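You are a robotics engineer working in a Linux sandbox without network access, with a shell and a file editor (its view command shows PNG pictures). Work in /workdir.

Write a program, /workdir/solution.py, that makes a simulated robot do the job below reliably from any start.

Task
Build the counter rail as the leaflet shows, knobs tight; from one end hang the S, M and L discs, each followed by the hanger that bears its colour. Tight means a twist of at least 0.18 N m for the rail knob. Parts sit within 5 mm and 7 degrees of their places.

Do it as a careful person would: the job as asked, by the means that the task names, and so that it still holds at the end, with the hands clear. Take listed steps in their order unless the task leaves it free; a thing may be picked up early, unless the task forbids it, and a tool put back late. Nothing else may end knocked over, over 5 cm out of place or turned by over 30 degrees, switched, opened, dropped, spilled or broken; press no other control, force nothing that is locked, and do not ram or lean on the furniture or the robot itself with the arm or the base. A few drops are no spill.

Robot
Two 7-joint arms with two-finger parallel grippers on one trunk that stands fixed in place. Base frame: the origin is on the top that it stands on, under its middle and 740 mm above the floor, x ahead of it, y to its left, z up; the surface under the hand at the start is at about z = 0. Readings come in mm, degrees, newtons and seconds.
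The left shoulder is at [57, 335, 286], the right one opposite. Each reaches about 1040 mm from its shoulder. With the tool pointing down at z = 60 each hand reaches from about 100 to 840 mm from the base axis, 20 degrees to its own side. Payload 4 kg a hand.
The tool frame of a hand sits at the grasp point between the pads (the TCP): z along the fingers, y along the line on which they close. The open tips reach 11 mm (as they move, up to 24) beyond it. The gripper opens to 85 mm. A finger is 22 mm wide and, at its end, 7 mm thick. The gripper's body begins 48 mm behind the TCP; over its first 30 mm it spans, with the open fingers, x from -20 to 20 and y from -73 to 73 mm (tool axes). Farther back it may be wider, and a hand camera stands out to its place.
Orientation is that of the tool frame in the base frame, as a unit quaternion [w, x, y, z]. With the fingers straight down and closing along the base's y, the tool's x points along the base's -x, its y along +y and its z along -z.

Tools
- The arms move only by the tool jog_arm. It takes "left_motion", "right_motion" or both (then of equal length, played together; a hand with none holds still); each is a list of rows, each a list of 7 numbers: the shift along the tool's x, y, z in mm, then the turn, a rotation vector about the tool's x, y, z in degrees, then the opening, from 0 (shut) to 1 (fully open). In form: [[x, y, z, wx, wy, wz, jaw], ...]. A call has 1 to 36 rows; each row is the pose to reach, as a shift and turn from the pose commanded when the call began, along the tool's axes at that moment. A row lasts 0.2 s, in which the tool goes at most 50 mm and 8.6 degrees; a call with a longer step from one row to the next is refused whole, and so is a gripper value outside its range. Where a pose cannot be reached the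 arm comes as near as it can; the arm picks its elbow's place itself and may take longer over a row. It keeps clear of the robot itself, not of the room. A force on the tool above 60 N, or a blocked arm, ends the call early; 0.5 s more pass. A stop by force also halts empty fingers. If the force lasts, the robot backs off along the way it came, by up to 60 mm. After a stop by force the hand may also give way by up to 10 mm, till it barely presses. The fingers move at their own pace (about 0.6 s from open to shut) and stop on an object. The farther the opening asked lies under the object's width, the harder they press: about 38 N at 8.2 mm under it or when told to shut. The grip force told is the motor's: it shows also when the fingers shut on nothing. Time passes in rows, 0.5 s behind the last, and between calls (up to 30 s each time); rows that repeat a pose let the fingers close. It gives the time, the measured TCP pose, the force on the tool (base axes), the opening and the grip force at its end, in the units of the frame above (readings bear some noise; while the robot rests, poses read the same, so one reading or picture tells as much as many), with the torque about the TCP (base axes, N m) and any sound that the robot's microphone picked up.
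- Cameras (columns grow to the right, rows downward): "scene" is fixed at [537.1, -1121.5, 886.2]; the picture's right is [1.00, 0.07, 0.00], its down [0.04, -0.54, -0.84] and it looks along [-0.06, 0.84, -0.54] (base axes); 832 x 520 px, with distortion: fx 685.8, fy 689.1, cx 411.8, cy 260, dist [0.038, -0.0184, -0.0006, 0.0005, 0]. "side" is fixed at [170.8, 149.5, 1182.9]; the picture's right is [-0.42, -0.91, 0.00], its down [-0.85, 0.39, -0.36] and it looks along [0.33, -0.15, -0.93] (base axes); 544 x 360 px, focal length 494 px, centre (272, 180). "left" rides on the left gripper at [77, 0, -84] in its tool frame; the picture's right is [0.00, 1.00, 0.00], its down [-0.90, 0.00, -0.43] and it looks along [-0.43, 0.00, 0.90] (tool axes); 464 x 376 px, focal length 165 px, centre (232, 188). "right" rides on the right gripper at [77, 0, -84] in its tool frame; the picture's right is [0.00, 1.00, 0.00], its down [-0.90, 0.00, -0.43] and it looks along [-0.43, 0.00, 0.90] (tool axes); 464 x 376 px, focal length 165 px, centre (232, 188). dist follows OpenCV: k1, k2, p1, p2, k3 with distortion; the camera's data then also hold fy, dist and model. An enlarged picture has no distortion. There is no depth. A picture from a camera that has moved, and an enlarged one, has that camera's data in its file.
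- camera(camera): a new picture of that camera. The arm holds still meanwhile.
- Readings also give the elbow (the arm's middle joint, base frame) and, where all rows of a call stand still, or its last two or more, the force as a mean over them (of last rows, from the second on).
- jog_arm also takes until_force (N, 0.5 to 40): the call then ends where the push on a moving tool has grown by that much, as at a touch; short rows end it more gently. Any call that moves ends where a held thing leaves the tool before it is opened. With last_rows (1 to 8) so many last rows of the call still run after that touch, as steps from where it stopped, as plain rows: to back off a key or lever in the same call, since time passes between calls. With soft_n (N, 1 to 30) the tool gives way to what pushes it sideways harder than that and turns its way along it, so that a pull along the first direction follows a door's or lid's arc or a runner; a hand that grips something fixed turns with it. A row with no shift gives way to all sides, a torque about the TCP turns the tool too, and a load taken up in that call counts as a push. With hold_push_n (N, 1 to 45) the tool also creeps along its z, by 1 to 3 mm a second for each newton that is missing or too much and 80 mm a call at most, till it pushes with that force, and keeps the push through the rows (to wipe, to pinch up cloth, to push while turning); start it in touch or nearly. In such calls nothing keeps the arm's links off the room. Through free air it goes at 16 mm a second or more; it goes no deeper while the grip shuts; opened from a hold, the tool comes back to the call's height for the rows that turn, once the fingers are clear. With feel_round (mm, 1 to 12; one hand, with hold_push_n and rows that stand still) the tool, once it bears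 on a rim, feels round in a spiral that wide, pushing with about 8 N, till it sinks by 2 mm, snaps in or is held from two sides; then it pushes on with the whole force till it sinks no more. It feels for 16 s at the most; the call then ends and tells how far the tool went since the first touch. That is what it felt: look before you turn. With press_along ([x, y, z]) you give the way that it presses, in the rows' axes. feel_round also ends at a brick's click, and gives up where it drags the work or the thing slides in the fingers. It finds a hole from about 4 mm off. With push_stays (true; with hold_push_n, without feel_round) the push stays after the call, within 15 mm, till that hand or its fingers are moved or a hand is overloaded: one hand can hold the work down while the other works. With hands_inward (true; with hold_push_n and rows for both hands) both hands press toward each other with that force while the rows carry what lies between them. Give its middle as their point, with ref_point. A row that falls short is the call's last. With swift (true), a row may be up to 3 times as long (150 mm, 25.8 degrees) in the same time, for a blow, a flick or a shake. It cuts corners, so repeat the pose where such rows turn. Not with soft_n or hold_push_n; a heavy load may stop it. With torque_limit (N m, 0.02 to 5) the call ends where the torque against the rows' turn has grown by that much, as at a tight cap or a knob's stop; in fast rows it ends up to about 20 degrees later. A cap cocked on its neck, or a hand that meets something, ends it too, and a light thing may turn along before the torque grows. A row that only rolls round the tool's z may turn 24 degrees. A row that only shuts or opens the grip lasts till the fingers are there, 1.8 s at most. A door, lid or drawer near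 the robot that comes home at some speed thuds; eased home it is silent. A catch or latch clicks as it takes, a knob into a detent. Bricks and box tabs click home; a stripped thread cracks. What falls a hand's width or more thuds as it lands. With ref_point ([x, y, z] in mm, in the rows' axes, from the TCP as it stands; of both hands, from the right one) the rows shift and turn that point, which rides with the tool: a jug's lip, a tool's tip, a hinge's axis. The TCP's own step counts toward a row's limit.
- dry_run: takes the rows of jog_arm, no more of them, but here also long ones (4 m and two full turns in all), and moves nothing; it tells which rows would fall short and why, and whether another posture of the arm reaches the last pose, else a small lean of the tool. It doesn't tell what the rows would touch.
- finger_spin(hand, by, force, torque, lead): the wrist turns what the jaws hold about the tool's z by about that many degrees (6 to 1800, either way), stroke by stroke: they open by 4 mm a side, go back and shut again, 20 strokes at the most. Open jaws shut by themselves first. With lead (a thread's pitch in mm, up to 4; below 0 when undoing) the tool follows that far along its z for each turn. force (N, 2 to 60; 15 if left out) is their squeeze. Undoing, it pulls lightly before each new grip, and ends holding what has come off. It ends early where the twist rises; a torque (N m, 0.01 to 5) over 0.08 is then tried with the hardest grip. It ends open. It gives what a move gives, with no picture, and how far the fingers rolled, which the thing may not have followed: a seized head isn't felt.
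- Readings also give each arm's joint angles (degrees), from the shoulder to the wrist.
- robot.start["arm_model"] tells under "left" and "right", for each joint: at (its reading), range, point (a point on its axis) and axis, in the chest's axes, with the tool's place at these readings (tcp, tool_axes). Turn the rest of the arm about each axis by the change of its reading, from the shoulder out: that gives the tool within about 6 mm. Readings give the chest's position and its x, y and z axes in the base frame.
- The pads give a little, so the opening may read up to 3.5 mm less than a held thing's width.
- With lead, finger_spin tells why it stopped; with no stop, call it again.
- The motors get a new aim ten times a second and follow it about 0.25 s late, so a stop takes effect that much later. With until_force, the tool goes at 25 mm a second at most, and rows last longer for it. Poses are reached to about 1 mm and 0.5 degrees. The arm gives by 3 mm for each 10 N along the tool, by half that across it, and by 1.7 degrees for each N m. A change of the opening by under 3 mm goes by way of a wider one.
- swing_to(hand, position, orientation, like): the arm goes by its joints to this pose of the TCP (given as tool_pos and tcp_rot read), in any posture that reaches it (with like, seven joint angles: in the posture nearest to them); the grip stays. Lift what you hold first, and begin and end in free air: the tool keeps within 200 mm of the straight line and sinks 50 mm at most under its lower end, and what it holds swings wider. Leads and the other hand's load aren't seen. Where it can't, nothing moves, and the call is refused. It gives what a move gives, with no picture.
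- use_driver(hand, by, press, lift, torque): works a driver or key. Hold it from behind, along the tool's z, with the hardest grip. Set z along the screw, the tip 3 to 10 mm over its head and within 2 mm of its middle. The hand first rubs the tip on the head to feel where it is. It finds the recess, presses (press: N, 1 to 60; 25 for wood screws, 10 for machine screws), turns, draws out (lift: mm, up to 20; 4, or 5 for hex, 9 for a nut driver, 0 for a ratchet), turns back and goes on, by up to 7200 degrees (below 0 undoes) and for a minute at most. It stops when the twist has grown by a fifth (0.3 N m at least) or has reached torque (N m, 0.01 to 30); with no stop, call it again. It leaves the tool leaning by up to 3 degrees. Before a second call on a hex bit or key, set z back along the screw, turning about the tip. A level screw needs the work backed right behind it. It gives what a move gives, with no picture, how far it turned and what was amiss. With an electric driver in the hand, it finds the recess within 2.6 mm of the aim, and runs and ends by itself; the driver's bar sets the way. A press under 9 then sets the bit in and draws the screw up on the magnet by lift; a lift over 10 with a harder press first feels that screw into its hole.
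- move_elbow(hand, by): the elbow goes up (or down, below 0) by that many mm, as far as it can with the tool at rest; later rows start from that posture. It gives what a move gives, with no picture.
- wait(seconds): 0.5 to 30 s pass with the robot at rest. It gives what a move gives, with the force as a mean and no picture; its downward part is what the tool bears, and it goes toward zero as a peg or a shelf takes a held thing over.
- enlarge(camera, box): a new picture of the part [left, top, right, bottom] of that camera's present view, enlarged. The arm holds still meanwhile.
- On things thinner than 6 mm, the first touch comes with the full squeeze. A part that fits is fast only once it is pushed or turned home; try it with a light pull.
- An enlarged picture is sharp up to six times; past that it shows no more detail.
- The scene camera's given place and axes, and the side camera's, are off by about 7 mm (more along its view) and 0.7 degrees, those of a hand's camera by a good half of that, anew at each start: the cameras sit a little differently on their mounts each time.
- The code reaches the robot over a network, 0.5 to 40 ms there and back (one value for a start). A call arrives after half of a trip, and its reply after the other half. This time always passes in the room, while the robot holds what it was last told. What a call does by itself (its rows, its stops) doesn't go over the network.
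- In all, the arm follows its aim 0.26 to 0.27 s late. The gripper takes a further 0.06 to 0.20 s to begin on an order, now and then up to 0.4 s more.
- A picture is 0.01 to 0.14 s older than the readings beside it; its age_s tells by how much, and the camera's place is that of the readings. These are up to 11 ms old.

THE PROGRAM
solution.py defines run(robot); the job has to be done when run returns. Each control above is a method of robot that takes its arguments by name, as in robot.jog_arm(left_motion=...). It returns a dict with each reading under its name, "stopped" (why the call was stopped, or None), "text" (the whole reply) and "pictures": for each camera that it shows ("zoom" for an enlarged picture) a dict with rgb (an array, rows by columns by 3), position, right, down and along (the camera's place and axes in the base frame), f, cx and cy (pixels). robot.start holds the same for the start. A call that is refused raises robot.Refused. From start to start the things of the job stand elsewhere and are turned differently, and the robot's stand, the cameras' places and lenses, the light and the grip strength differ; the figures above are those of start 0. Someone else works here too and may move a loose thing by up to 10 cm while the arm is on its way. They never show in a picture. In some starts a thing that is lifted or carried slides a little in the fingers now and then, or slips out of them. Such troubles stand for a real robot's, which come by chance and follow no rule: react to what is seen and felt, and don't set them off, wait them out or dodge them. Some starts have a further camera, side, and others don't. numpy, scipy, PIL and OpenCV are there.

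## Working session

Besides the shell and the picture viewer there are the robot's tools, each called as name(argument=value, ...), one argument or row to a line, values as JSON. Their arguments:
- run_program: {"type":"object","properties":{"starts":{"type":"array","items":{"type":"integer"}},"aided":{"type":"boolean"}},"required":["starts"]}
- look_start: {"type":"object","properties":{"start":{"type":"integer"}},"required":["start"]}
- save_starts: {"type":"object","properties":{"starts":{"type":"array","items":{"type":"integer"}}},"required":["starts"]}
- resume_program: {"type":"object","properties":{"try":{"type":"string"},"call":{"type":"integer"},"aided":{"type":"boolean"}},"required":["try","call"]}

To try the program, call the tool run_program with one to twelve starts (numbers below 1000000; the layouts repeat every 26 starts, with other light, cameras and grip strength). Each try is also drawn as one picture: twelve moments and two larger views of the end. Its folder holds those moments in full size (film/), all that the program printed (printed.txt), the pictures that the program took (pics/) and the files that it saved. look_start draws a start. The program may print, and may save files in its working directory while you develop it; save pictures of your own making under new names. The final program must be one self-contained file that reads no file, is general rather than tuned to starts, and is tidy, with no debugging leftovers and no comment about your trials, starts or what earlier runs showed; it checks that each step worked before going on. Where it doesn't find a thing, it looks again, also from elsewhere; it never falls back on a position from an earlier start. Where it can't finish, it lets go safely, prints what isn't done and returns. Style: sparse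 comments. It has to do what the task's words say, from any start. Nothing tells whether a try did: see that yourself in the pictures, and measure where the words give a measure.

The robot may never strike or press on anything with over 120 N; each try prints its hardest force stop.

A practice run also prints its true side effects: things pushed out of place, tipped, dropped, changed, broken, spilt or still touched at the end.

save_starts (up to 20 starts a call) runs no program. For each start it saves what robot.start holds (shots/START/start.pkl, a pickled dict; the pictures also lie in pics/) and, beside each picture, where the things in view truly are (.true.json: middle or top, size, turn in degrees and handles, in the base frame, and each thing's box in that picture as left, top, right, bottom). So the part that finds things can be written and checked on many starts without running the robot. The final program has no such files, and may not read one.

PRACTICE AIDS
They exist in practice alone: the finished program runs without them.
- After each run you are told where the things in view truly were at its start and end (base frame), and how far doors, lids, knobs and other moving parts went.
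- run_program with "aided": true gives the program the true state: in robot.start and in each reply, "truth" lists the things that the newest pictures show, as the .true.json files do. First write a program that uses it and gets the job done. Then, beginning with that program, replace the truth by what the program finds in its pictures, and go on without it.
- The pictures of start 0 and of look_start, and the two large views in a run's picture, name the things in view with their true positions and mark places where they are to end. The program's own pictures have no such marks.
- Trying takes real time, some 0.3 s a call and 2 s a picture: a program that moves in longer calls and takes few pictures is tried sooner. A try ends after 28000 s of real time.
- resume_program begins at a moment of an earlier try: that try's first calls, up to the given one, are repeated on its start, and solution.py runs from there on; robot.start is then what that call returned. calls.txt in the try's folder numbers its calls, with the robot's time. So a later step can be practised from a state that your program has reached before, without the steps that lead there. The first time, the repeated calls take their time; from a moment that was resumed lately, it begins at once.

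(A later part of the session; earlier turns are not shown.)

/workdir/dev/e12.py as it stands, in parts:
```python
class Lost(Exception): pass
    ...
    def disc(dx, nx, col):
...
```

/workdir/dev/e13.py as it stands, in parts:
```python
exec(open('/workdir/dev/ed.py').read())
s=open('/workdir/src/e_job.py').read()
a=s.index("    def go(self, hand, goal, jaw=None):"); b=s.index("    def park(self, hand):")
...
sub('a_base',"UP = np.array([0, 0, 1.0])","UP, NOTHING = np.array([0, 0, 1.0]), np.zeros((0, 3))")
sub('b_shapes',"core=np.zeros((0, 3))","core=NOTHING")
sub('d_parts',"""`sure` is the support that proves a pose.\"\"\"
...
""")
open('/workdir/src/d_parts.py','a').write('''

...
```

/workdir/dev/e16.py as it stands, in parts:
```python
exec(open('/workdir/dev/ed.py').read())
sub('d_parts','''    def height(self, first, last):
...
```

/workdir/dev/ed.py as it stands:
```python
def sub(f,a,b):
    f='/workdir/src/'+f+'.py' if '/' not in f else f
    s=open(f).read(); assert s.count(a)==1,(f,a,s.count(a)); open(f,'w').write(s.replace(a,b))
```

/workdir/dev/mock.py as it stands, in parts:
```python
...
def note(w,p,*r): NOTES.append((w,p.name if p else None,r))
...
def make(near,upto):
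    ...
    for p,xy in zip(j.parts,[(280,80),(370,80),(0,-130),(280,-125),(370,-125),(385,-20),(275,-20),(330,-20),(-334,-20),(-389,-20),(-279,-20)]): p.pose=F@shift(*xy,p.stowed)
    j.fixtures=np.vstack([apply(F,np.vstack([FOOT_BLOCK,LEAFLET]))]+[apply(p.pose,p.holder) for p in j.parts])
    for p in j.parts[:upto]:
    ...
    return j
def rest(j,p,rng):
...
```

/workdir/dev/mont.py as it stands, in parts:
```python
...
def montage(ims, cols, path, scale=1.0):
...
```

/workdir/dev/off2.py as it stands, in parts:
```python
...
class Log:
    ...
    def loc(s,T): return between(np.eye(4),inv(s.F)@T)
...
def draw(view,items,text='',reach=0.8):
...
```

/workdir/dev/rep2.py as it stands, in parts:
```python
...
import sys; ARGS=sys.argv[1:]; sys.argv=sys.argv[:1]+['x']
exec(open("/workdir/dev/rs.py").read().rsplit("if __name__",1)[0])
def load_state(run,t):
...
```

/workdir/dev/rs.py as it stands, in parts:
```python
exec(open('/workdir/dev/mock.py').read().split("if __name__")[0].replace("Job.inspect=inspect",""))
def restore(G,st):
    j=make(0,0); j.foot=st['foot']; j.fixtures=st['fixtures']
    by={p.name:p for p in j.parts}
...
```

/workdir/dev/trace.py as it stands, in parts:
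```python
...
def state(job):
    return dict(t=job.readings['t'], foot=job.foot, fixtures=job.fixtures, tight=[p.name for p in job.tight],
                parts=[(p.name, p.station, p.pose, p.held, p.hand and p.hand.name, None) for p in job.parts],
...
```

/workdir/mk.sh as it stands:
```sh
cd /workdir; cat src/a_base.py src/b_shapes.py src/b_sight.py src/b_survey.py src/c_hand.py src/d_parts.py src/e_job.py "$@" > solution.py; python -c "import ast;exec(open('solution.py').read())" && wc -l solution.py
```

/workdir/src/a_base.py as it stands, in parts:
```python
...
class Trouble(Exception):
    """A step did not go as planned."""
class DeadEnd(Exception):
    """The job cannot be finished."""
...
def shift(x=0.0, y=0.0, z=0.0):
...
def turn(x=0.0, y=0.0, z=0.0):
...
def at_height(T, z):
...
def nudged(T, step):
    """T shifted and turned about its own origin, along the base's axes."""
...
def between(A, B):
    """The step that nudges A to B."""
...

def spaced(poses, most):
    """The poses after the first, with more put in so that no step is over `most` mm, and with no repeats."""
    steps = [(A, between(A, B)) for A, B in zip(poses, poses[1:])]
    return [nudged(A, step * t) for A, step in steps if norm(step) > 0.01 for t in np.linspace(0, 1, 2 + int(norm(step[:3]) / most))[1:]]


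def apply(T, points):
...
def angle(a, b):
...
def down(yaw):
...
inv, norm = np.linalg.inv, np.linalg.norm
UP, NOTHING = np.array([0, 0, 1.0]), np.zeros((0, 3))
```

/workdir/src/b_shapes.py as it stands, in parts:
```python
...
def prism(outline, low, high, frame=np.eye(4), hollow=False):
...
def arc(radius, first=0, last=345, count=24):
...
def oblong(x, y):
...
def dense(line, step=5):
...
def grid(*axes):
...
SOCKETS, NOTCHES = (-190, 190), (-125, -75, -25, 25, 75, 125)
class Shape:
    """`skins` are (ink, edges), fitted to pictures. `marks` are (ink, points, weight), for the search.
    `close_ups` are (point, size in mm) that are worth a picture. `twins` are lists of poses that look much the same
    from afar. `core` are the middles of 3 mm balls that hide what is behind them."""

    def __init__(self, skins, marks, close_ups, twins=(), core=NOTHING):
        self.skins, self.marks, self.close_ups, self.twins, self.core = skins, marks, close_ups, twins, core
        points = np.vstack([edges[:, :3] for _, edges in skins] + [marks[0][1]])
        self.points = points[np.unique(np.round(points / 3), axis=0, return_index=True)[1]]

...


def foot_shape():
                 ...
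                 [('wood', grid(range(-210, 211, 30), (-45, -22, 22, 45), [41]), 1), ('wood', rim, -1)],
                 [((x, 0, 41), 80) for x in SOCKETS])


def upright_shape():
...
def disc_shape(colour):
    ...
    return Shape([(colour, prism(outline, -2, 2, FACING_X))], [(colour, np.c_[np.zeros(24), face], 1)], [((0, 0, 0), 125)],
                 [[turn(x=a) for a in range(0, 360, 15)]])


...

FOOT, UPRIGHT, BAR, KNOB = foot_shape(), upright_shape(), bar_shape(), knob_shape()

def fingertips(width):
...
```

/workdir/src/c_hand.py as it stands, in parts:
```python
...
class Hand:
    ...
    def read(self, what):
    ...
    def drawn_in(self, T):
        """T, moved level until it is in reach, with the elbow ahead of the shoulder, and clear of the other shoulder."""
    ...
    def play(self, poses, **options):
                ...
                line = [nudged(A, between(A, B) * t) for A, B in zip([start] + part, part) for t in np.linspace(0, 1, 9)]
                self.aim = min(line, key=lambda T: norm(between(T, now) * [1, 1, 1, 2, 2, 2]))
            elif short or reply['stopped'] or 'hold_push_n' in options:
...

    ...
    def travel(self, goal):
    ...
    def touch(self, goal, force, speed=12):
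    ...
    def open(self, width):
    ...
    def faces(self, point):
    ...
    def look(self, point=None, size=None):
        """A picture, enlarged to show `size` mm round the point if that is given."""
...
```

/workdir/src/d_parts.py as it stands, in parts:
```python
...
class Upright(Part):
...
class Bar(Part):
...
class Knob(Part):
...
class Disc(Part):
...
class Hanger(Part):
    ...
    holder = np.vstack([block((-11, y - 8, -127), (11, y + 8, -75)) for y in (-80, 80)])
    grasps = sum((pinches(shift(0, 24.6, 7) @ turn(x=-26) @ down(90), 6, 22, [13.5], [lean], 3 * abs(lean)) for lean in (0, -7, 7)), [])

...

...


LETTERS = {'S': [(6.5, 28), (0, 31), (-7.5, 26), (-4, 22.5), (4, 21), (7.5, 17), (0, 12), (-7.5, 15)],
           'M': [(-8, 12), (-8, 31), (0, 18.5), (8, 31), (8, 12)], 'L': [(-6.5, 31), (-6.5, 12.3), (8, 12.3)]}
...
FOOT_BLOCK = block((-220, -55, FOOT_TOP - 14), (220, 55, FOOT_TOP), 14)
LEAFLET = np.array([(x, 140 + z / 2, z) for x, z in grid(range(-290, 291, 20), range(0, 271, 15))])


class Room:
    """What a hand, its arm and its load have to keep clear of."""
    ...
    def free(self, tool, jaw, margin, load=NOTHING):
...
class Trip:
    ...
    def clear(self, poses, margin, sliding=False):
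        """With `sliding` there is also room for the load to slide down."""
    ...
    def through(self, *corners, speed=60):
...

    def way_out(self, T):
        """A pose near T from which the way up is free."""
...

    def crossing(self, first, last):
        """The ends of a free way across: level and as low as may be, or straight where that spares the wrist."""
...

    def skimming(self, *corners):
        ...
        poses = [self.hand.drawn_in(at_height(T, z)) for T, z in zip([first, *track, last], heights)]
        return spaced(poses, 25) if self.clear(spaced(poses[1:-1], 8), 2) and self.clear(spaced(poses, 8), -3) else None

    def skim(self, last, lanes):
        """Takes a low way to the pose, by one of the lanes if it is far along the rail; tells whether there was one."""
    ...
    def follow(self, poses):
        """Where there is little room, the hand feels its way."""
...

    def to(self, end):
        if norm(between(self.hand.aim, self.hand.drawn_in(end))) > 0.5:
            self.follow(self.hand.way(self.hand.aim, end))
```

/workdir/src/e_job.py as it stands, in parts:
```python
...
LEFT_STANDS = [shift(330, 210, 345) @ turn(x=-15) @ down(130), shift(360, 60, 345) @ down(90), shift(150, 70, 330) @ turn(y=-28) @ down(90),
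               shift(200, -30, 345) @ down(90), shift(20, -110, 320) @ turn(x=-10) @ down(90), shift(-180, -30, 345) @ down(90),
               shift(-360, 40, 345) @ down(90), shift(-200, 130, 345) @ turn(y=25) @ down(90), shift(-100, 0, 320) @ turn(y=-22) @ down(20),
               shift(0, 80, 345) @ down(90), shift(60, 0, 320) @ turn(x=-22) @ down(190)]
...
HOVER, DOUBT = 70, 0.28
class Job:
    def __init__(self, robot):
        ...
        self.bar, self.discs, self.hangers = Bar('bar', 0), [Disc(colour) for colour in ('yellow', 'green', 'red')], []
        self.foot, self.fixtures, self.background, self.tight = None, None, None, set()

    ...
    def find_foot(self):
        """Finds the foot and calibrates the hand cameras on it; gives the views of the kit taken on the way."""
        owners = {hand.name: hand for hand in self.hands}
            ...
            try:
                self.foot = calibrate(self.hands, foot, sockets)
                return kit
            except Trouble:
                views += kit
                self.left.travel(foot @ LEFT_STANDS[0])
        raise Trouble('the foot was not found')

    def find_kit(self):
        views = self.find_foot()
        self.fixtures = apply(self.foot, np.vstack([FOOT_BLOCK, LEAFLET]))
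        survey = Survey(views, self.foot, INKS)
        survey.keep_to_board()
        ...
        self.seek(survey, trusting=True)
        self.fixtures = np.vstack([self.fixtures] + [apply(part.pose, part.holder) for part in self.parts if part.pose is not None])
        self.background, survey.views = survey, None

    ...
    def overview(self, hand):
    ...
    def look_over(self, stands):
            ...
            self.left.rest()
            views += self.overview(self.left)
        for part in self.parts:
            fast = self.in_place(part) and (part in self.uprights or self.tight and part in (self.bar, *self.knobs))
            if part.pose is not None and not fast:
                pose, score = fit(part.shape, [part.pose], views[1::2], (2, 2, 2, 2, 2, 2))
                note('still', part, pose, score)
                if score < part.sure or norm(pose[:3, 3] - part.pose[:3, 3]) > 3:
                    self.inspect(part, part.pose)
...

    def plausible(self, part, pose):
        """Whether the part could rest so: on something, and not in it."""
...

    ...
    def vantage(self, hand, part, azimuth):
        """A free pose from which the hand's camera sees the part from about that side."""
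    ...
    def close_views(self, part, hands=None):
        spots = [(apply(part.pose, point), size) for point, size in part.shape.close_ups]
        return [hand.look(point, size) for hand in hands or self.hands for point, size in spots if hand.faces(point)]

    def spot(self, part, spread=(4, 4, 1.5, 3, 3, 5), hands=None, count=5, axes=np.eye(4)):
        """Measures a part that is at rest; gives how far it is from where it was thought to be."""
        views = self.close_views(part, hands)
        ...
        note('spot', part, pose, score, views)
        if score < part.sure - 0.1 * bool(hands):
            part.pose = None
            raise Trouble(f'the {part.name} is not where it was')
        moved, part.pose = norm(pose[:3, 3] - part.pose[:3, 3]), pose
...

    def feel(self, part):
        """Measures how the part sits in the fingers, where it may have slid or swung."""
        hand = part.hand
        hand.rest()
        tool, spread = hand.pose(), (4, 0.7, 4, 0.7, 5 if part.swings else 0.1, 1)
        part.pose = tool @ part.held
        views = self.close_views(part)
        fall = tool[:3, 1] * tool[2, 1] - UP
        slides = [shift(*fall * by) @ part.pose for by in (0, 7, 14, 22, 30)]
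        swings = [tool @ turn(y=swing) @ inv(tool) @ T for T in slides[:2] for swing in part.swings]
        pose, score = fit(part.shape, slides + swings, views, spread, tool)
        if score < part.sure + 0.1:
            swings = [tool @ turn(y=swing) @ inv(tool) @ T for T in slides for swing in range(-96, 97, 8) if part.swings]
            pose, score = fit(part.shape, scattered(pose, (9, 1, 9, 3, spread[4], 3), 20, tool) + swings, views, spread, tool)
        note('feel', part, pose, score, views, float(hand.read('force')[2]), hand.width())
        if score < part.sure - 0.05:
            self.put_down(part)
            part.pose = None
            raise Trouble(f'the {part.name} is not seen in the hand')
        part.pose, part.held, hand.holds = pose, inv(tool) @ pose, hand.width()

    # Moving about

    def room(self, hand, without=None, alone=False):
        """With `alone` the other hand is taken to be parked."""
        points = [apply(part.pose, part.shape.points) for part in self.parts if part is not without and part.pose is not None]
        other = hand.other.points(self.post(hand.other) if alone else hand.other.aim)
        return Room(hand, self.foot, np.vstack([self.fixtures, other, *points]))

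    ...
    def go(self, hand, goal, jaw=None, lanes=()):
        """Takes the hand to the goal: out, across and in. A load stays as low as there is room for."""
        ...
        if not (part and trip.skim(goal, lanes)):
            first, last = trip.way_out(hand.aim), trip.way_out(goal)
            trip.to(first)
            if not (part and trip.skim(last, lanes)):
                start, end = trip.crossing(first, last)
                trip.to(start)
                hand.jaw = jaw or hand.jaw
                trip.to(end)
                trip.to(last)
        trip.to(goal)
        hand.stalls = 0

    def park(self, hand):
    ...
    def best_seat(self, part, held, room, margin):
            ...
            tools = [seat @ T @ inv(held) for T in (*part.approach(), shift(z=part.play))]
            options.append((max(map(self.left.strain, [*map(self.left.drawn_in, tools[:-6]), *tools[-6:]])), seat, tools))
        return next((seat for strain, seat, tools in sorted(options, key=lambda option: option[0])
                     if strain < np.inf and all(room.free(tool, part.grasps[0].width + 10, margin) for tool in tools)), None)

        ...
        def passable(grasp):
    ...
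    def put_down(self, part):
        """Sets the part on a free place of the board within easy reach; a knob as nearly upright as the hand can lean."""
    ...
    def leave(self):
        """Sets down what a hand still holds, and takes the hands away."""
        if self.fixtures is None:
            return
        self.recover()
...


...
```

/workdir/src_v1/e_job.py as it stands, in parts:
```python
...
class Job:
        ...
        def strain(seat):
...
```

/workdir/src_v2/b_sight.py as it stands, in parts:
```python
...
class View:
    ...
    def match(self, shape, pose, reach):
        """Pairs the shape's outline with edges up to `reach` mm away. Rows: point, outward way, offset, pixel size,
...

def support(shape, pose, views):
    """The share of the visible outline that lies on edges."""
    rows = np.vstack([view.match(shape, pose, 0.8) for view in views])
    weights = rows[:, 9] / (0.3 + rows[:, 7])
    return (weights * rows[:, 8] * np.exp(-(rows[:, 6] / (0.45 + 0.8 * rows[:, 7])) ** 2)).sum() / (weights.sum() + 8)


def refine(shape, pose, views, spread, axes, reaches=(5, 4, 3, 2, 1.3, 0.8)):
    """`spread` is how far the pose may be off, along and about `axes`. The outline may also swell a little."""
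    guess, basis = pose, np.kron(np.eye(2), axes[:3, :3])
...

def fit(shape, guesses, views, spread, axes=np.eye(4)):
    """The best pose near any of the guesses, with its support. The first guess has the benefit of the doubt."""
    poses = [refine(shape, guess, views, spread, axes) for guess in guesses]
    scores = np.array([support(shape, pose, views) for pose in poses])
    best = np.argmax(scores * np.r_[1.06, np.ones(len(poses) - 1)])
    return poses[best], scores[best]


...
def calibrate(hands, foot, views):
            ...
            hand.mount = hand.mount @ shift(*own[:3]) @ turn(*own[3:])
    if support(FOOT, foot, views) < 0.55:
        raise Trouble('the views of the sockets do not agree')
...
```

View /workdir/pics/m.png

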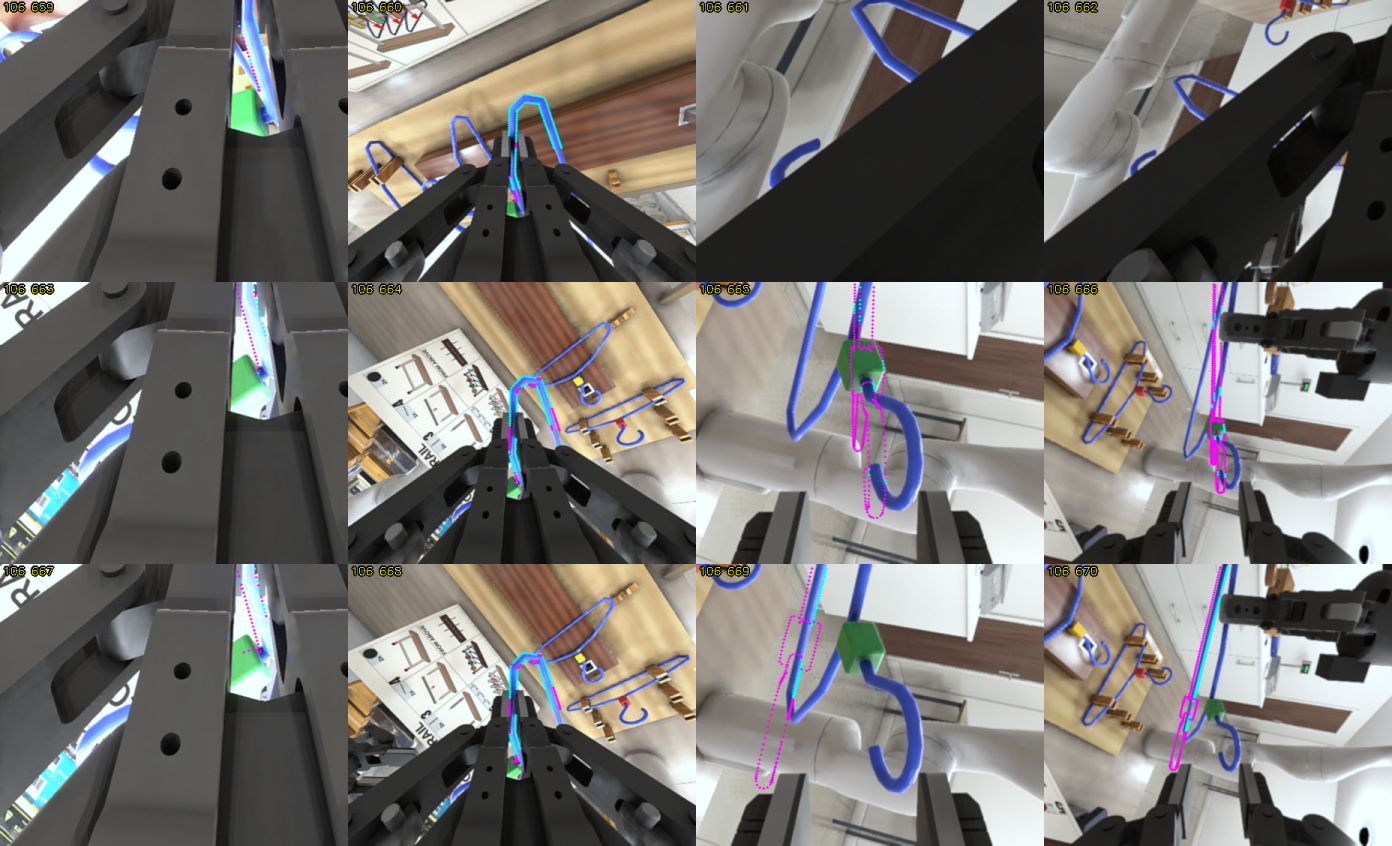

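```bash
cd /workdir; cp -r src src_v3; cat > /tmp/e.py <<'E'
exec(open('/workdir/dev/ed.py').read())
# geometry
sub('a_base','''def spaced(poses, most):
    """The poses after the first, with more put in so that no step is over `most` mm, and with no repeats."""
    steps = [(A, between(A, B)) for A, B in zip(poses, poses[1:])]
    return [nudged(A, step * t) for A, step in steps if norm(step) > 0.01 for t in np.linspace(0, 1, 2 + int(norm(step[:3]) / most))[1:]]
''','''def apart(A, B):
    """How far apart two poses are, a degree counting as 2 mm."""
    return norm(between(A, B) * [1, 1, 1, 2, 2, 2])


def spaced(poses, most):
    """The poses after the first, with more put in so that none are over `most` apart, and with no repeats."""
    return [nudged(A, between(A, B) * t) for A, B in zip(poses, poses[1:]) if apart(A, B) > 0.01
            for t in np.linspace(0, 1, 2 + int(apart(A, B) / most))[1:]]
''')
sub('c_hand',"self.aim = min(line, key=lambda T: norm(between(T, now) * [1, 1, 1, 2, 2, 2]))","self.aim = min(line, key=lambda T: apart(T, now))")
# shapes
sub('b_shapes','''`core` are the middles of 3 mm balls that hide what is behind them."""

    def __init__(self, skins, marks, close_ups, twins=(), core=NOTHING):
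        self.skins, self.marks, self.close_ups, self.twins, self.core = skins, marks, close_ups, twins, core
''','''`core` are the middles of 3 mm balls that hide the shape's own edges; `solid` are boxes that hide others."""

    def __init__(self, skins, marks, close_ups=(), twins=(), core=NOTHING, solid=()):
        self.skins, self.marks, self.close_ups, self.twins, self.core, self.solid = skins, marks, close_ups, twins, core, np.array(solid)
''')
sub('b_shapes','''                 [((x, 0, 41), 80) for x in SOCKETS])
''','''                 [((x, 0, 41), 80) for x in SOCKETS], solid=[((-220, -55, 11), (220, 55, 40))])


def leaflet_shape():
    """A sheet that leans back from its lower edge, and the prop behind it."""
    tent = [(x, y, z) for y, z in dense([(0, 0), (134, 265), (193, 0)], 10) for x in range(-210, 211, 14)]
    return Shape([('bright', prism(oblong(210, 148.5), -0.5, 0.5, turn(x=63) @ shift(y=148.5)))], [('paper', np.array(tent), 1)])
''')
sub('b_shapes','''                 [[turn(x=a) for a in range(0, 360, 15)]])
''','''                 [[turn(x=a) for a in range(0, 360, 15)]], solid=[((-2, -y, -z), (2, y, z)) for y, z in arc(39, 15, 75, 5)])
''')
sub('b_shapes',"FOOT, UPRIGHT, BAR, KNOB = foot_shape(), upright_shape(),","FOOT, LEAFLET, UPRIGHT, BAR, KNOB = foot_shape(), leaflet_shape(), upright_shape(),")
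# sight
sub('b_sight','''def support(shape, pose, views):
    """The share of the visible outline that lies on edges."""
    rows = np.vstack([view.match(shape, pose, 0.8) for view in views])
    weights = rows[:, 9] / (0.3 + rows[:, 7])
    return (weights * rows[:, 8] * np.exp(-(rows[:, 6] / (0.45 + 0.8 * rows[:, 7])) ** 2)).sum() / (weights.sum() + 8)


def refine(shape, pose, views, spread, axes, reaches=(5, 4, 3, 2, 1.3, 0.8)):
''','''def supports(shape, poses, views):
    """For each pose, the share of the visible outline that lies on edges; less where it shows little of itself."""
    found, visible = np.zeros((2, len(poses)))
    for k, pose in enumerate(poses):
        *_, offset, size, strength, length = np.vstack([view.match(shape, pose, 0.8) for view in views]).T
        weights = length / (0.3 + size)
        found[k], visible[k] = weights @ (strength * np.exp(-(offset / (0.45 + 0.8 * size)) ** 2)), weights.sum()
    return found / (np.maximum(visible, 0.4 * visible.max()) + 8)


def refine(shape, pose, views, spread, axes, reaches):
''')
sub('b_sight','''def fit(shape, guesses, views, spread, axes=np.eye(4)):
    """The best pose near any of the guesses, with its support. The first guess has the benefit of the doubt."""
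    poses = [refine(shape, guess, views, spread, axes) for guess in guesses]
    scores = np.array([support(shape, pose, views) for pose in poses])
''','''def fit(shape, guesses, views, spread, axes=np.eye(4), reaches=(5, 4, 3, 2, 1.3, 0.8), possible=lambda pose: True):
    """The best pose near any of the guesses, with its support. The first guess has the benefit of the doubt."""
    poses = [refine(shape, guess, views, spread, axes, reaches) for guess in guesses]
    scores = supports(shape, poses, views) * [possible(pose) for pose in poses]
''')
sub('b_sight',"    if support(FOOT, foot, views) < 0.55:","    if supports(FOOT, [foot], views)[0] < 0.55:")
s=open('src/b_sight.py').read()
s+='''

def find_leaflet(foot, views):
    guesses = [foot @ shift(x, y) @ turn(z=yaw) for x, y, yaw in grid(range(-120, 121, 30), (160, 180, 200), (-7, 0, 7))]
    pose, score = fit(LEAFLET, guesses, views, (60, 60, 0.1, 0.01, 0.01, 10), reaches=(30, 20, 12, 6, 3))
    note('leaflet', None, pose, score)
    if score < 0.3:
        raise Trouble('the leaflet was not seen')
    return pose
'''
open('src/b_sight.py','w').write(s)
# parts
sub('d_parts',"turn(x=-26) @ down(90), 6, 22, [13.5], [lean], 3 * abs(lean))","turn(x=-26) @ down(90), 6, 22, (13.5, 7), [lean], 3 * abs(lean))")
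sub('d_parts',"LEAFLET = np.array([(x, 140 + z / 2, z) for x, z in grid(range(-290, 291, 20), range(0, 271, 15))])\n","")
s=open('src/d_parts.py').read()
a,b=s.index("    def way_out(self, T):"),s.index("    def crossing(")
s=s[:a]+'''    def passable(self, poses, *ends):
        """The poses for as long as they are clear; close to the ends things may touch."""
        return list(itertools.takewhile(lambda T: self.clear([T], min(3, *(apart(T, end) / 3 - 1.5 for end in ends))), spaced(poses, 5)))

    def passes(self, poses, *ends):
        return len(self.passable(poses, *ends)) == len(spaced(poses, 5))

    def way_out(self, T):
        """Corners of a way from T to a pose from which the way up is free. Where no plain way is, ways branch at random."""
        rng, ways = np.random.default_rng(0), [[T]]
        steps = [(*step, up) for radius in (90, 200) for up in (0, 40) for step in arc(radius, -90, 225, 8)]
        plain = [T, T @ shift(z=-110)] + [shift(*self.room.foot[:3, :3] @ step) @ T for step in steps]
        for k, aim in enumerate(plain + [nudged(T, step) for step in rng.normal([0, 0, 40, 0, 0, 0], [70, 70, 60, 20, 20, 30], (400, 6))]):
            way = ways[0] if k < len(plain) else min(ways, key=lambda way: apart(way[-1], aim))
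            reached = self.passable([way[-1]] + self.through(way[-1], aim), T) if k else [T]
            if k == 0 or len(reached) > 2 and self.hand.strain(reached[-2]) < np.inf:
                ways.append(way + reached[-2:][:1])
                if self.passes([ways[-1][-1]] + self.through(ways[-1][-1], at_height(ways[-1][-1], max(T[2, 3], 480))), T):
                    return ways[-1]
        if len(self.load):
            raise Trouble('there is no way out')
        return [T]

'''+s[b:]
open('src/d_parts.py','w').write(s)
sub('d_parts',"if self.clear(spaced(poses[1:-1], 8), 2) and self.clear(spaced(poses, 8), -3) else None","if self.passes(poses, first, last) else None")
sub('d_parts','''    def to(self, end):
        if norm(between(self.hand.aim, self.hand.drawn_in(end))) > 0.5:
            self.follow(self.hand.way(self.hand.aim, end))''','''    def to(self, *corners):
        for end in corners:
            if apart(self.hand.aim, self.hand.drawn_in(end)) > 0.5:
                self.follow(self.hand.way(self.hand.aim, end))''')
# job
sub('e_job',"self.foot, self.fixtures, self.background, self.tight = None, None, None, set()","self.foot, self.leaflet, self.holders, self.background, self.tight = None, None, NOTHING, None, set()")
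sub('e_job','''        """Finds the foot and calibrates the hand cameras on it; gives the views of the kit taken on the way."""''','''        """Finds the foot and the leaflet, and calibrates the hand cameras; gives the views of the kit taken on the way."""''')
sub('e_job','''                self.foot = calibrate(self.hands, foot, sockets)
                return kit
            except Trouble:
                views += kit
                self.left.travel(foot @ LEFT_STANDS[0])
        raise Trouble('the foot was not found')
''','''                self.foot = calibrate(self.hands, foot, sockets)
                self.leaflet = find_leaflet(self.foot, kit[::2])
                return kit
            except Trouble as trouble:
                print(f'Looking again, as {trouble}.')
                views += kit
                self.left.travel(foot @ LEFT_STANDS[0])
        raise DeadEnd('the kit was not found')
''')
sub('e_job',"        self.fixtures = apply(self.foot, np.vstack([FOOT_BLOCK, LEAFLET]))\n","")
sub('e_job',"self.fixtures = np.vstack([self.fixtures] + [apply(part.pose, part.holder) for part in self.parts if part.pose is not None])","self.holders = np.vstack([apply(part.pose, part.holder) for part in self.parts if part.pose is not None])")
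sub('e_job','''            views += self.overview(self.left)
        for part in self.parts:
            fast''','''            views += self.overview(self.left)
        self.follow_foot(views[1::2])
        if len(stands) == len(LEFT_STANDS):
            with contextlib.suppress(Trouble):
                self.leaflet = find_leaflet(self.foot, views[::2])
        for part in self.parts:
            fast''')
sub('e_job','''    def plausible(self, part, pose):''','''    def follow_foot(self, views):
        """Where the foot has been pushed, all that is mounted has gone with it."""
        foot, score = fit(FOOT, scattered(self.foot, (8, 8, 0, 0, 0, 1.5), 20), views, (20, 20, 0.01, 0.01, 0.01, 5))
        note('foot', None, foot, score)
        if score > 0.4 and apart(foot, self.foot) > 2:
            for part in filter(self.in_place, self.parts):
                part.pose = foot @ inv(self.foot) @ part.pose
            self.foot = foot

    def plausible(self, part, pose):''')
sub('e_job','''        return [hand.look(point, size) for hand in hands or self.hands for point, size in spots if hand.faces(point)]
''','''        views = [hand.look(point, size) for hand in hands or self.hands for point, size in spots if hand.faces(point)]
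        screens = [(FOOT, self.foot)] + [(disc.shape, disc.pose) for disc in self.discs if disc is not part and disc.pose is not None]
        for view in views:
            view.blockers += [(inv(pose), shape.solid) for shape, pose in screens]
        return views
''')
sub('e_job','''        if score < part.sure - 0.1 * bool(hands):
            part.pose = None
''','''        if score < part.sure - 0.1 * bool(hands or part.hand):
            if hands:
                return 0
            part.pose = None
''')
sub('e_job','''gives how far it is from where it was thought to be."""''','''gives how far it is from where it was thought to be. `hands` are round it
        already, and may hide it."""''')
s=open('src/e_job.py').read()
a,b=s.index("    def feel(self, part):"),s.index("    # Moving about")
s=s[:a]+'''    def feel(self, part):
        """Measures how the part sits in the fingers. Where that is unclear, the other hand looks from close by."""
        hand, toured = part.hand, False
        hand.rest()
        tool, part.pose = hand.pose(), hand.pose() @ part.held
        views = self.close_views(part)
        pose, score = pose_in_fingers(part, views)
        for side in (270, 180, 0, 90):
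            if score < part.sure + 0.05:
                with contextlib.suppress(Trouble):
                    self.go(hand.other, self.vantage(hand.other, part, side))
                    hand.other.rest()
                    views, toured = views + self.close_views(part, [hand.other]), True
                    pose, score = pose_in_fingers(part, views)
        note('feel', part, pose, score, views, float(hand.read('force')[2]), hand.width())
        if score > part.sure - 0.1:
            part.pose, part.held, hand.holds = pose, inv(tool) @ pose, hand.width()
        if toured:
            part.sure = min(part.sure, max(score - 0.1, DOUBT))
            self.park(hand.other)
        if part.pose is not pose:
            self.put_down(part)
            part.pose = None
            raise Trouble(f'the {part.name} is not seen in the hand')

'''+s[b:]
open('src/e_job.py','w').write(s)
sub('d_parts','''LETTERS = {''','''def pose_in_fingers(part, views):
    """The pose and support of a held part, which may have slid, swung, or rolled about what the pads pinch."""
    tool, width = part.hand.pose(), part.hand.width()
    spread, fall = (4, 0.7, 4, 0.7, 5 if part.swings else 0.1, 1), tool[:3, 1] * tool[2, 1] - UP

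    def pinched(pose):
        points = apply(inv(tool) @ pose, part.shape.points)
        return points[(abs(points - [0, 0, fingertips(width) - 18]) < [13, width / 2 + 3, 20]).all(1)]

    def turned(pose, axis, angles):
        pivot = tool @ shift(*pinched(pose).mean(0))
        return [pivot @ turn(*axis * by) @ inv(pivot) @ pose for by in angles]

    def best(guesses):
        return fit(part.shape, guesses, views, spread, tool, possible=lambda pose: len(pinched(pose)) > 0)

    slides = [pose for pose in (shift(*fall * by) @ part.pose for by in range(0, 57, 7)) if len(pinched(pose)) > 1]
    pose, score = best([part.pose] + slides[1:5] + [T for slid in slides[:2] for T in turned(slid, np.eye(3)[1], part.swings)])
    for _ in range(2):
        if score < part.sure + 0.1:
            guesses = scattered(pose, (9, 1, 9, 3, spread[4], 3), 20, tool)
            for slid in slides * bool(part.swings):
                along = np.linalg.svd(pinched(slid) - pinched(slid).mean(0))[2][0]
                guesses += turned(slid, np.eye(3)[1], range(-96, 97, 8)) + turned(slid, along, range(-88, 89, 8) if slid is slides[0] else ())
            pose, score = best(guesses)
            slides = [pose] * (len(pinched(pose)) > 1)
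    return pose, score


LETTERS = {''')
sub('e_job',"return Room(hand, self.foot, np.vstack([self.fixtures, other, *points]))","return Room(hand, self.foot, np.vstack([apply(self.foot, FOOT_BLOCK), apply(self.leaflet, LEAFLET.points), self.holders, other, *points]))")
sub('e_job','''            first, last = trip.way_out(hand.aim), trip.way_out(goal)
            trip.to(first)
            if not (part and trip.skim(last, lanes)):
                start, end = trip.crossing(first, last)
                trip.to(start)
                hand.jaw = jaw or hand.jaw
                trip.to(end)
                trip.to(last)
        trip.to(goal)
''','''            out, into = trip.way_out(hand.aim), trip.way_out(goal)[::-1]
            trip.to(*out)
            if not (part and trip.skim(into[0], lanes)):
                start, end = trip.crossing(out[-1], into[0])
                trip.to(start)
                hand.jaw = jaw or hand.jaw
                trip.to(end)
            trip.to(*into)
''')
sub('e_job','''            options.append((max(map(self.left.strain, [*map(self.left.drawn_in, tools[:-6]), *tools[-6:]])), seat, tools))
''','''            if angle(tools[-1][:3, 2], -UP) < 70:
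                options.append((max(map(self.left.strain, [*map(self.left.drawn_in, tools[:-6]), *tools[-6:]])), seat, tools))
''')
sub('e_job',"        if self.fixtures is None:\n","        if self.leaflet is None:\n")
E
python /tmp/e.py && sed -i 's/fixtures=job.fixtures,/holders=job.holders, leaflet=job.leaflet,/' dev/trace.py && python - <<'E'
exec(open('/workdir/dev/ed.py').read())
sub('/workdir/dev/mock.py',"j.fixtures=np.vstack([apply(F,np.vstack([FOOT_BLOCK,LEAFLET]))]+[apply(p.pose,p.holder) for p in j.parts])","j.holders=np.vstack([apply(p.pose,p.holder) for p in j.parts]); j.leaflet=F@shift(5,165 if near else 190)")
sub('/workdir/dev/rs.py',"j.fixtures=st['fixtures']","j.holders=st['holders'] if 'holders' in st else st['fixtures'][len(FOOT_BLOCK)+570:]; j.leaflet=st['leaflet'] if 'leaflet' in st else [shift(*t['centre'][:2],0)@turn(z=t['yaw'])@shift(y=-94) for e in G.log for t in e['truth'] if 'leaflet' in t['name']][0]")
E
export OMP_NUM_THREADS=1 OPENBLAS_NUM_THREADS=1; python dev/mock.py nom; python dev/rep2.py 037_start106 832 'yellow hanger' | cut -c1-170 | sed -n 8,16p; python dev/rep2.py 037_start104 1415 'green hanger'| cut -c1-170 | sed -n 4,14p;  python dev/rep2.py 037_start102 975 'yellow hanger'| cut -c1-170; python dev/rep2.py 037_start100 665 'red disc' | cut -c1-170 | sed -n 7,16p
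```

```text
0 first upright ok l16/0 0.7s 18 []
0 second upright ok l16/0 0.4s 15 []
0 bar ok l8/0 0.5s 16 []
0 first knob ok l28/8 put8/68 l28/0 2.3s 31 []
0 second knob ok l28/16 put16/68 l28/0 1.7s 32 []
0 yellow disc ok l4/6 0.7s 22 []
0 green disc ok l4/0 0.7s 18 []
0 red disc ok l4/0 0.6s 17 []
0 yellow hanger ok l6/26 0.8s 26 []
0 green hanger ok l6/26 0.9s 26 []
0 red hanger ok l6/26 0.9s 25 []
1 first upright ok l16/0 0.7s 18 []
1 second upright ok l16/0 0.4s 14 []
1 bar ok l8/0 0.4s 16 []
1 first knob ok l28/8 put8/68 l28/0 2.2s 31 []
1 second knob ok l28/16 put16/68 l28/0 1.5s 28 []
1 yellow disc ok l4/0 0.7s 22 []
1 green disc ok l4/0 0.6s 19 []
1 red disc ok l4/0 0.6s 17 []
1 yellow hanger ok l6/26 0.8s 25 []
1 green hanger ok l6/26 1.0s 25 []
1 red hanger ok l6/26 1.0s 25 []
   right 14 -157,91,47 -157,91,62 -157,91,77 -157,91,92 -157,91,107 [-157   91  112] load 3 hand 14 arm 152 {'until_force': 12}
   right 2 -146,102,112 -136,112,112 [-136  112  112] load 15 hand 23 arm 176 {}
   right 10 -125,123,154 -125,123,195 -125,123,236 -125,123,278 -125,123,319 [-125  123  340] load 13 hand 41 arm 204 {}
   right 19 -120,115,340 -99,84,340 -78,53,340 -56,22,340 -35,-9,340 [-25 -25 340] load 63 hand 73 arm 219 {}
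   left 18 304,289,364 241,245,364 178,202,364 115,158,364 52,114,364 [ 36 103 364] load 99 hand 53 arm 184 {}
   left 14 34,99,363 28,86,359 22,72,355 16,59,351 11,46,347 [  9  42 346] load 99 hand 11 arm 162 {'until_force': 8}
   right 6 -31,-25,350 -37,-26,360 -42,-26,370 -48,-26,380 -54,-26,390 -60,-27,400 [-60 -27 400] load 99 hand 4 arm 219 {}
   right 21 -69,-40,400 -102,-113,400 -137,-201,400 -213,-268,400 -287,-290,400 [-287 -290  400] load 99 hand 57 arm 219 {}
   right 4 -298,-302,400 -308,-315,400 -319,-327,400 -330,-340,400 [-330 -340  400] load 99 hand 276 arm 219 {}
   right 8 -83,96,398 -68,99,335 -53,103,271 -37,106,208 [-30 107 176] load 99 hand 22 arm 249 {}
   right 2 -22,109,144 -14,110,112 [-14 110 112] load 99 hand 15 arm 198 {'until_force': 10}
   right 14 -15,109,108 -19,106,94 -23,103,79 -26,100,65 -30,97,51 [-31  96  46] load 99 hand 4 arm 169 {'until_force': 8}
   right 3 -31,96,50 -31,96,55 -31,96,59 [-31  96  59] load 5 hand 5 arm 171 {'until_force': 12}
   right 4 2,96,74 18,96,82 34,96,90 51,96,97 [51 96 97] load 18 hand 19 arm 185 {}
   right 3 42,105,99 32,114,101 23,123,102 [ 23 123 102] load 19 hand 26 arm 173 {}
   right 3 14,133,104 5,142,106 -5,151,107 [ -5 151 107] load 5 hand 24 arm 149 {'until_force': 10}
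   right 3 -10,150,131 -15,148,154 -19,147,177 [-19 147 177] load 10 hand 35 arm 169 {'until_force': 10}
   right 21 -24,146,201 -9,116,257 -15,57,287 -22,-1,287 -25,-25,340 [-25 -25 340] load 16 hand 19 arm 212 {}
   left 21 311,292,351 264,255,351 233,210,351 207,163,351 126,142,351 [126 142 351] load 99 hand 94 arm 207 {}
   left 7 116,135,351 107,127,351 98,120,351 88,112,351 79,105,351 70,97,351 61,90,351 [ 61  90 351] load 99 hand 53 arm 153 {}
975.4
   left 6 -185,-43,306 -166,-28,306 -147,-13,306 -128,2,306 -109,17,306 -90,32,306 [-90  32 306] load 99 hand 38 arm 193 {}
   left 2 -89,41,289 -88,51,271 [-88  51 271] load 99 hand 33 arm 214 {}
   left 13 -88,50,266 -86,46,253 -85,42,239 -83,38,225 -81,34,211 [-81  34 211] load 99 hand 1 arm 212 {'until_force': 8}
   left 3 -81,34,215 -81,34,220 -81,34,224 [-81  34 224] load 2 hand 4 arm 212 {'until_force': 12}
   left 7 -80,34,224 -79,34,225 -79,33,225 -78,33,226 -77,33,226 -76,33,227 -75,33,227 [-75  33 227] load 8 hand 8 arm 212 {'until_force': 5}
   left 2 -75,32,220 -75,32,214 [-75  32 214] load 1 hand 7 arm 212 {}
   left 6 -75,37,224 -75,42,235 -75,47,245 -75,51,256 -75,56,266 -75,61,277 [-75  61 277] load 99 hand 8 arm 213 {}
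l6/31
   right 9 145,-64,368 151,-67,304 157,-70,240 164,-74,176 170,-77,113 [170 -77 113] load 99 hand 36 arm 184 {}
   right 14 172,-74,109 179,-64,100 186,-55,91 193,-45,82 199,-35,73 [202 -32  70] load 99 hand 1 arm 171 {'until_force': 8}
   right 3 202,-32,74 202,-32,78 202,-32,83 [202 -32  83] load 1 hand 3 arm 172 {'until_force': 12}
   right 3 206,-44,95 209,-56,107 213,-68,120 [213 -68 120] load 2 hand 14 arm 169 {'until_force': 10}
   right 6 220,-71,118 226,-74,115 232,-78,113 238,-81,111 245,-84,109 251,-87,106 [251 -87 106] load 21 hand 26 arm 148 {}
   right 21 236,-82,106 199,-69,179 176,-60,286 115,-39,326 40,-11,316 [ 40 -11 316] load 17 hand 22 arm 149 {}
   right 9 25,-6,316 -6,5,316 -36,16,326 -66,27,326 -81,32,340 [-81  32 340] load 26 hand 56 arm 219 {}
   left 11 291,283,380 232,248,380 173,213,380 114,179,380 55,144,380 -4,109,380 [ -4 109 380] load 99 hand 43 arm 201 {}
   left 15 -6,107,376 -14,100,367 -21,92,357 -28,85,348 -35,78,339 [-40  73 332] load 99 hand 9 arm 201 {'until_force': 8}
   right 6 -87,26,348 -93,20,356 -99,14,364 -105,8,372 -112,2,379 -118,-5,387 [-118   -5  387] load 99 hand 6 arm 219 {}
```

```bash
cd /workdir; export OMP_NUM_THREADS=1 OPENBLAS_NUM_THREADS=1; python - <<'E'
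exec(open('/workdir/dev/ed.py').read())
sub('d_parts',"self.clear([T], min(3, *(","self.clear([T], min(4, *(")
sub('d_parts',"{'until_force': 10}","{'until_force': 6}")
E
cat > dev/refeel.py <<'E'
exec(open('/workdir/dev/off2.py').read())
def mk(name):
    k=name.split()
    return {'upright':lambda:Upright(name,0),'bar':lambda:Bar(name,0),'knob':lambda:Knob(name,0),'disc':lambda:Disc(k[0]),'hanger':lambda:Hanger(k[0],{'yellow':107,'green':122,'red':137}[k[0]],0)}[k[-1]]()
ims=[]
for a in sys.argv[1:]:
    run,sel=a.split(':'); G=Log(run); prev=None
    for w,n,r,_ in G.notes:
        if w in('spot','feel') and r[0] is not None and r[2]:
            i=r[2][0]; tools=G.log[i]['tools']
            if w=='feel' and prev is not None and eval(sel):
                h=min(tools,key=lambda h:tools[h][1]); views=[G[k] for k in r[2]]
                class H: pose=lambda s:tools[h][0]; width=lambda s:tools[h][1]
                p=mk(n); p.hand=H(); p.pose=tools[h][0]@inv(prev[1][h][0])@prev[0]; t=time.time()
                pose,score=pose_in_fingers(p,views)
                print(run[-3:],i,n,G.loc(pose),f'{score:.2f} was {r[1]:.2f} moved {apart(pose,r[0]):.1f} {time.time()-t:.1f}s')
                if apart(pose,r[0])>3: ims+=[draw(v,[(p.shape,pose)],str(i)) for v in views[-4:]]
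            prev=r[0],tools
if ims: montage(ims[:12],4,'pics/m.png',0.75)
E
python dev/refeel.py "037_start103:i==71" "037_start106:i in(661,669)" "037_start102:i in (332,340)" "037_start107:i<200"
```

```text
103 71 first upright [-190.9    6.7  227.8   73.1   73.   -66.5] 0.61 was 0.65 moved 21.3 7.1s
106 661 green hanger [-136.5  143.2  351.4  -47.9  -47.9 -108.9] 0.57 was 0.49 moved 35.0 9.5s
106 669 green hanger [-135.7  143.6  347.6  -43.2  -51.7 -113.9] 0.63 was 0.34 moved 62.4 7.4s
102 332 yellow hanger [ 83.3  49.1 317.3 -55.8  20.6 -53.4] 0.52 was 0.39 moved 19.3 15.7s
102 340 yellow hanger [ -6.3 132.1 403.4 -49.5  -5.2 -43.1] 0.59 was 0.30 moved 275.6 7.9s
107 67 first upright [280.4  80.2 230.   -0.1   0.2 -88.4] 0.68 was 0.68 moved 1.2 0.4s
107 71 first upright [-189.5   -0.8  235.2   -0.1    0.2  -90.3] 0.62 was 0.62 moved 0.0 7.4s
107 85 second upright [ 370.9   80.3  230.7   -0.4    0.1 -179. ] 0.67 was 0.67 moved 0.0 0.4s
107 89 second upright [ 190.3   -0.   232.2   -0.2   -0.2 -179.9] 0.64 was 0.64 moved 0.0 0.4s
107 104 bar [   0.2 -129.2   64.4   -0.    -0.6  180. ] 0.69 was 0.69 moved 0.4 0.9s
107 151 bar [   0.3 -107.3   65.5    0.     2.  -179.9] 0.70 was 0.70 moved 0.1 0.9s
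107 156 bar [   0.1   -0.5  242.4    0.2    0.9 -179.9] 0.68 was 0.68 moved 0.0 0.9s
107 169 first knob [ 279.8 -124.8   55.7    0.3    0.1  -17.8] 0.72 was 0.70 moved 0.1 0.1s
107 174 first knob [271.3 -99.9  54.9   0.8   0.4 -17.7] 0.70 was 0.72 moved 0.3 0.1s
107 176 first knob [-190.5   -0.6  253.2    0.3   -0.    89.3] 0.60 was 0.60 moved 279.7 0.1s
107 183 second knob [ 369.7 -125.4   55.5   -0.7   -0.1  155.2] 0.68 was 0.72 moved 0.3 0.1s
107 188 second knob [272.  -99.6  55.    0.3  -0.9 155.4] 0.73 was 0.73 moved 0.1 0.1s
107 190 second knob [189.9  -0.3 253.2   0.    0.  -50.5] 0.70 was 0.70 moved 80.2 0.1s
107 197 yellow disc [385.2 -20.6  98.5   0.1  -0.4 179.9] 0.60 was 0.60 moved 0.2 0.2s
```

View /workdir/pics/m.png

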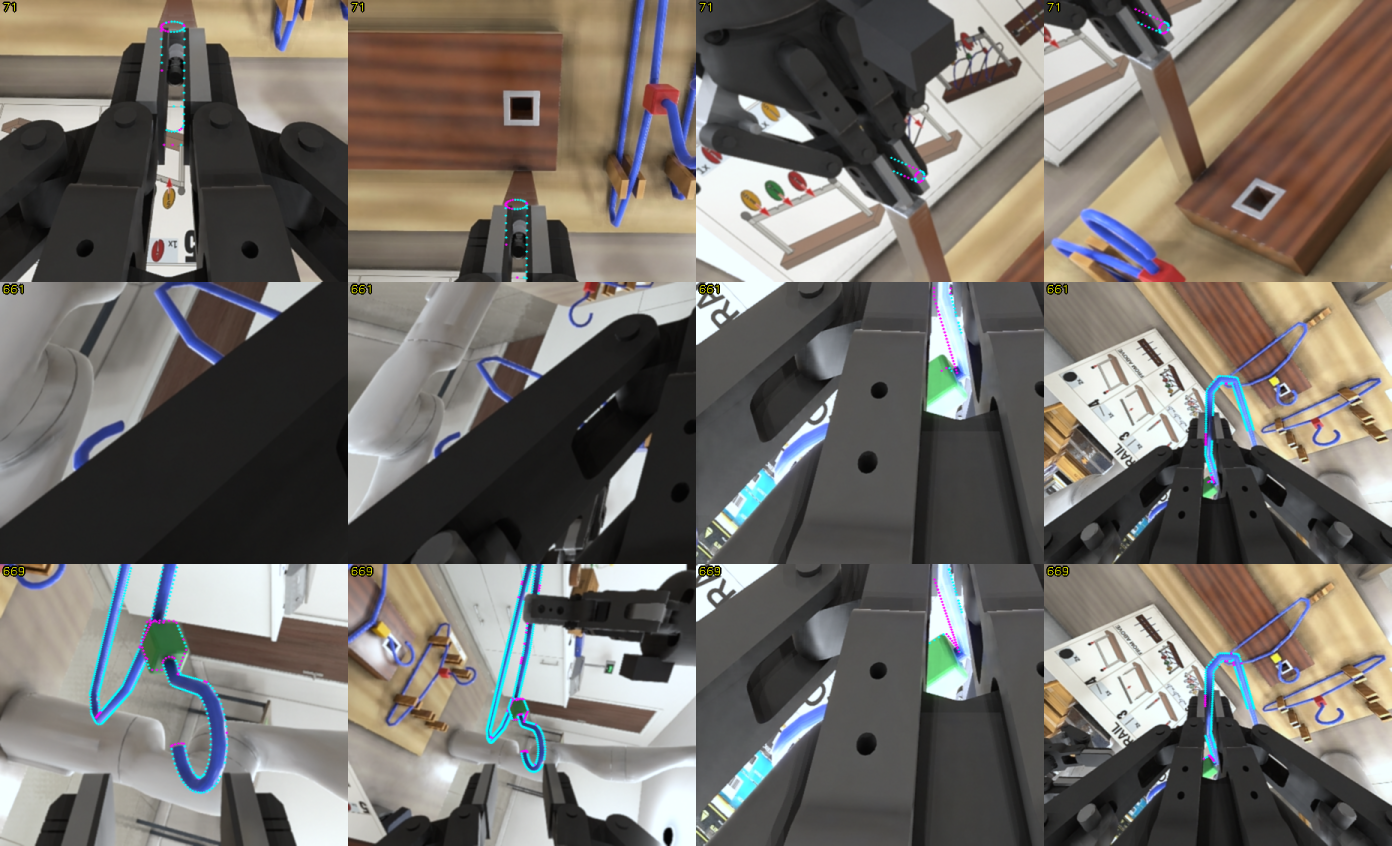

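```bash
cd /workdir; export OMP_NUM_THREADS=1 OPENBLAS_NUM_THREADS=1; python - <<'E'
exec(open('/workdir/dev/ed.py').read())
sub('d_parts','''    def best(guesses):
        return fit(part.shape, guesses, views, spread, tool, possible=lambda pose: len(pinched(pose)) > 0)
''','''    def possible(pose):
        return len(pinched(pose)) > 0 and apply(pose - part.pose, part.shape.points)[:, 2].mean() < 20

    def best(guesses):
        return fit(part.shape, [guesses[0], *filter(possible, guesses[1:])], views, spread, tool, possible=possible)
''')
E
python dev/refeel.py "037_start103:i==71" "037_start106:i in(661,669)"  "037_start107:i in (67,71,89)"
```

```text
103 71 first upright [-191.     7.5  191.3   20.    16.5  -87.3] 0.61 was 0.65 moved 156.2 6.6s
106 661 green hanger [-136.5  143.2  351.4  -47.9  -47.9 -108.9] 0.57 was 0.49 moved 35.0 5.5s
106 669 green hanger [-135.7  143.6  347.6  -43.2  -51.7 -113.9] 0.63 was 0.34 moved 62.4 4.2s
107 67 first upright [280.4  80.2 230.   -0.1   0.2 -88.4] 0.68 was 0.68 moved 1.2 0.4s
107 71 first upright [-189.5   -0.8  235.2   -0.1    0.2  -90.3] 0.62 was 0.62 moved 0.0 5.6s
107 89 second upright [ 190.3   -0.   232.2   -0.2   -0.2 -179.9] 0.64 was 0.64 moved 0.0 0.4s
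```

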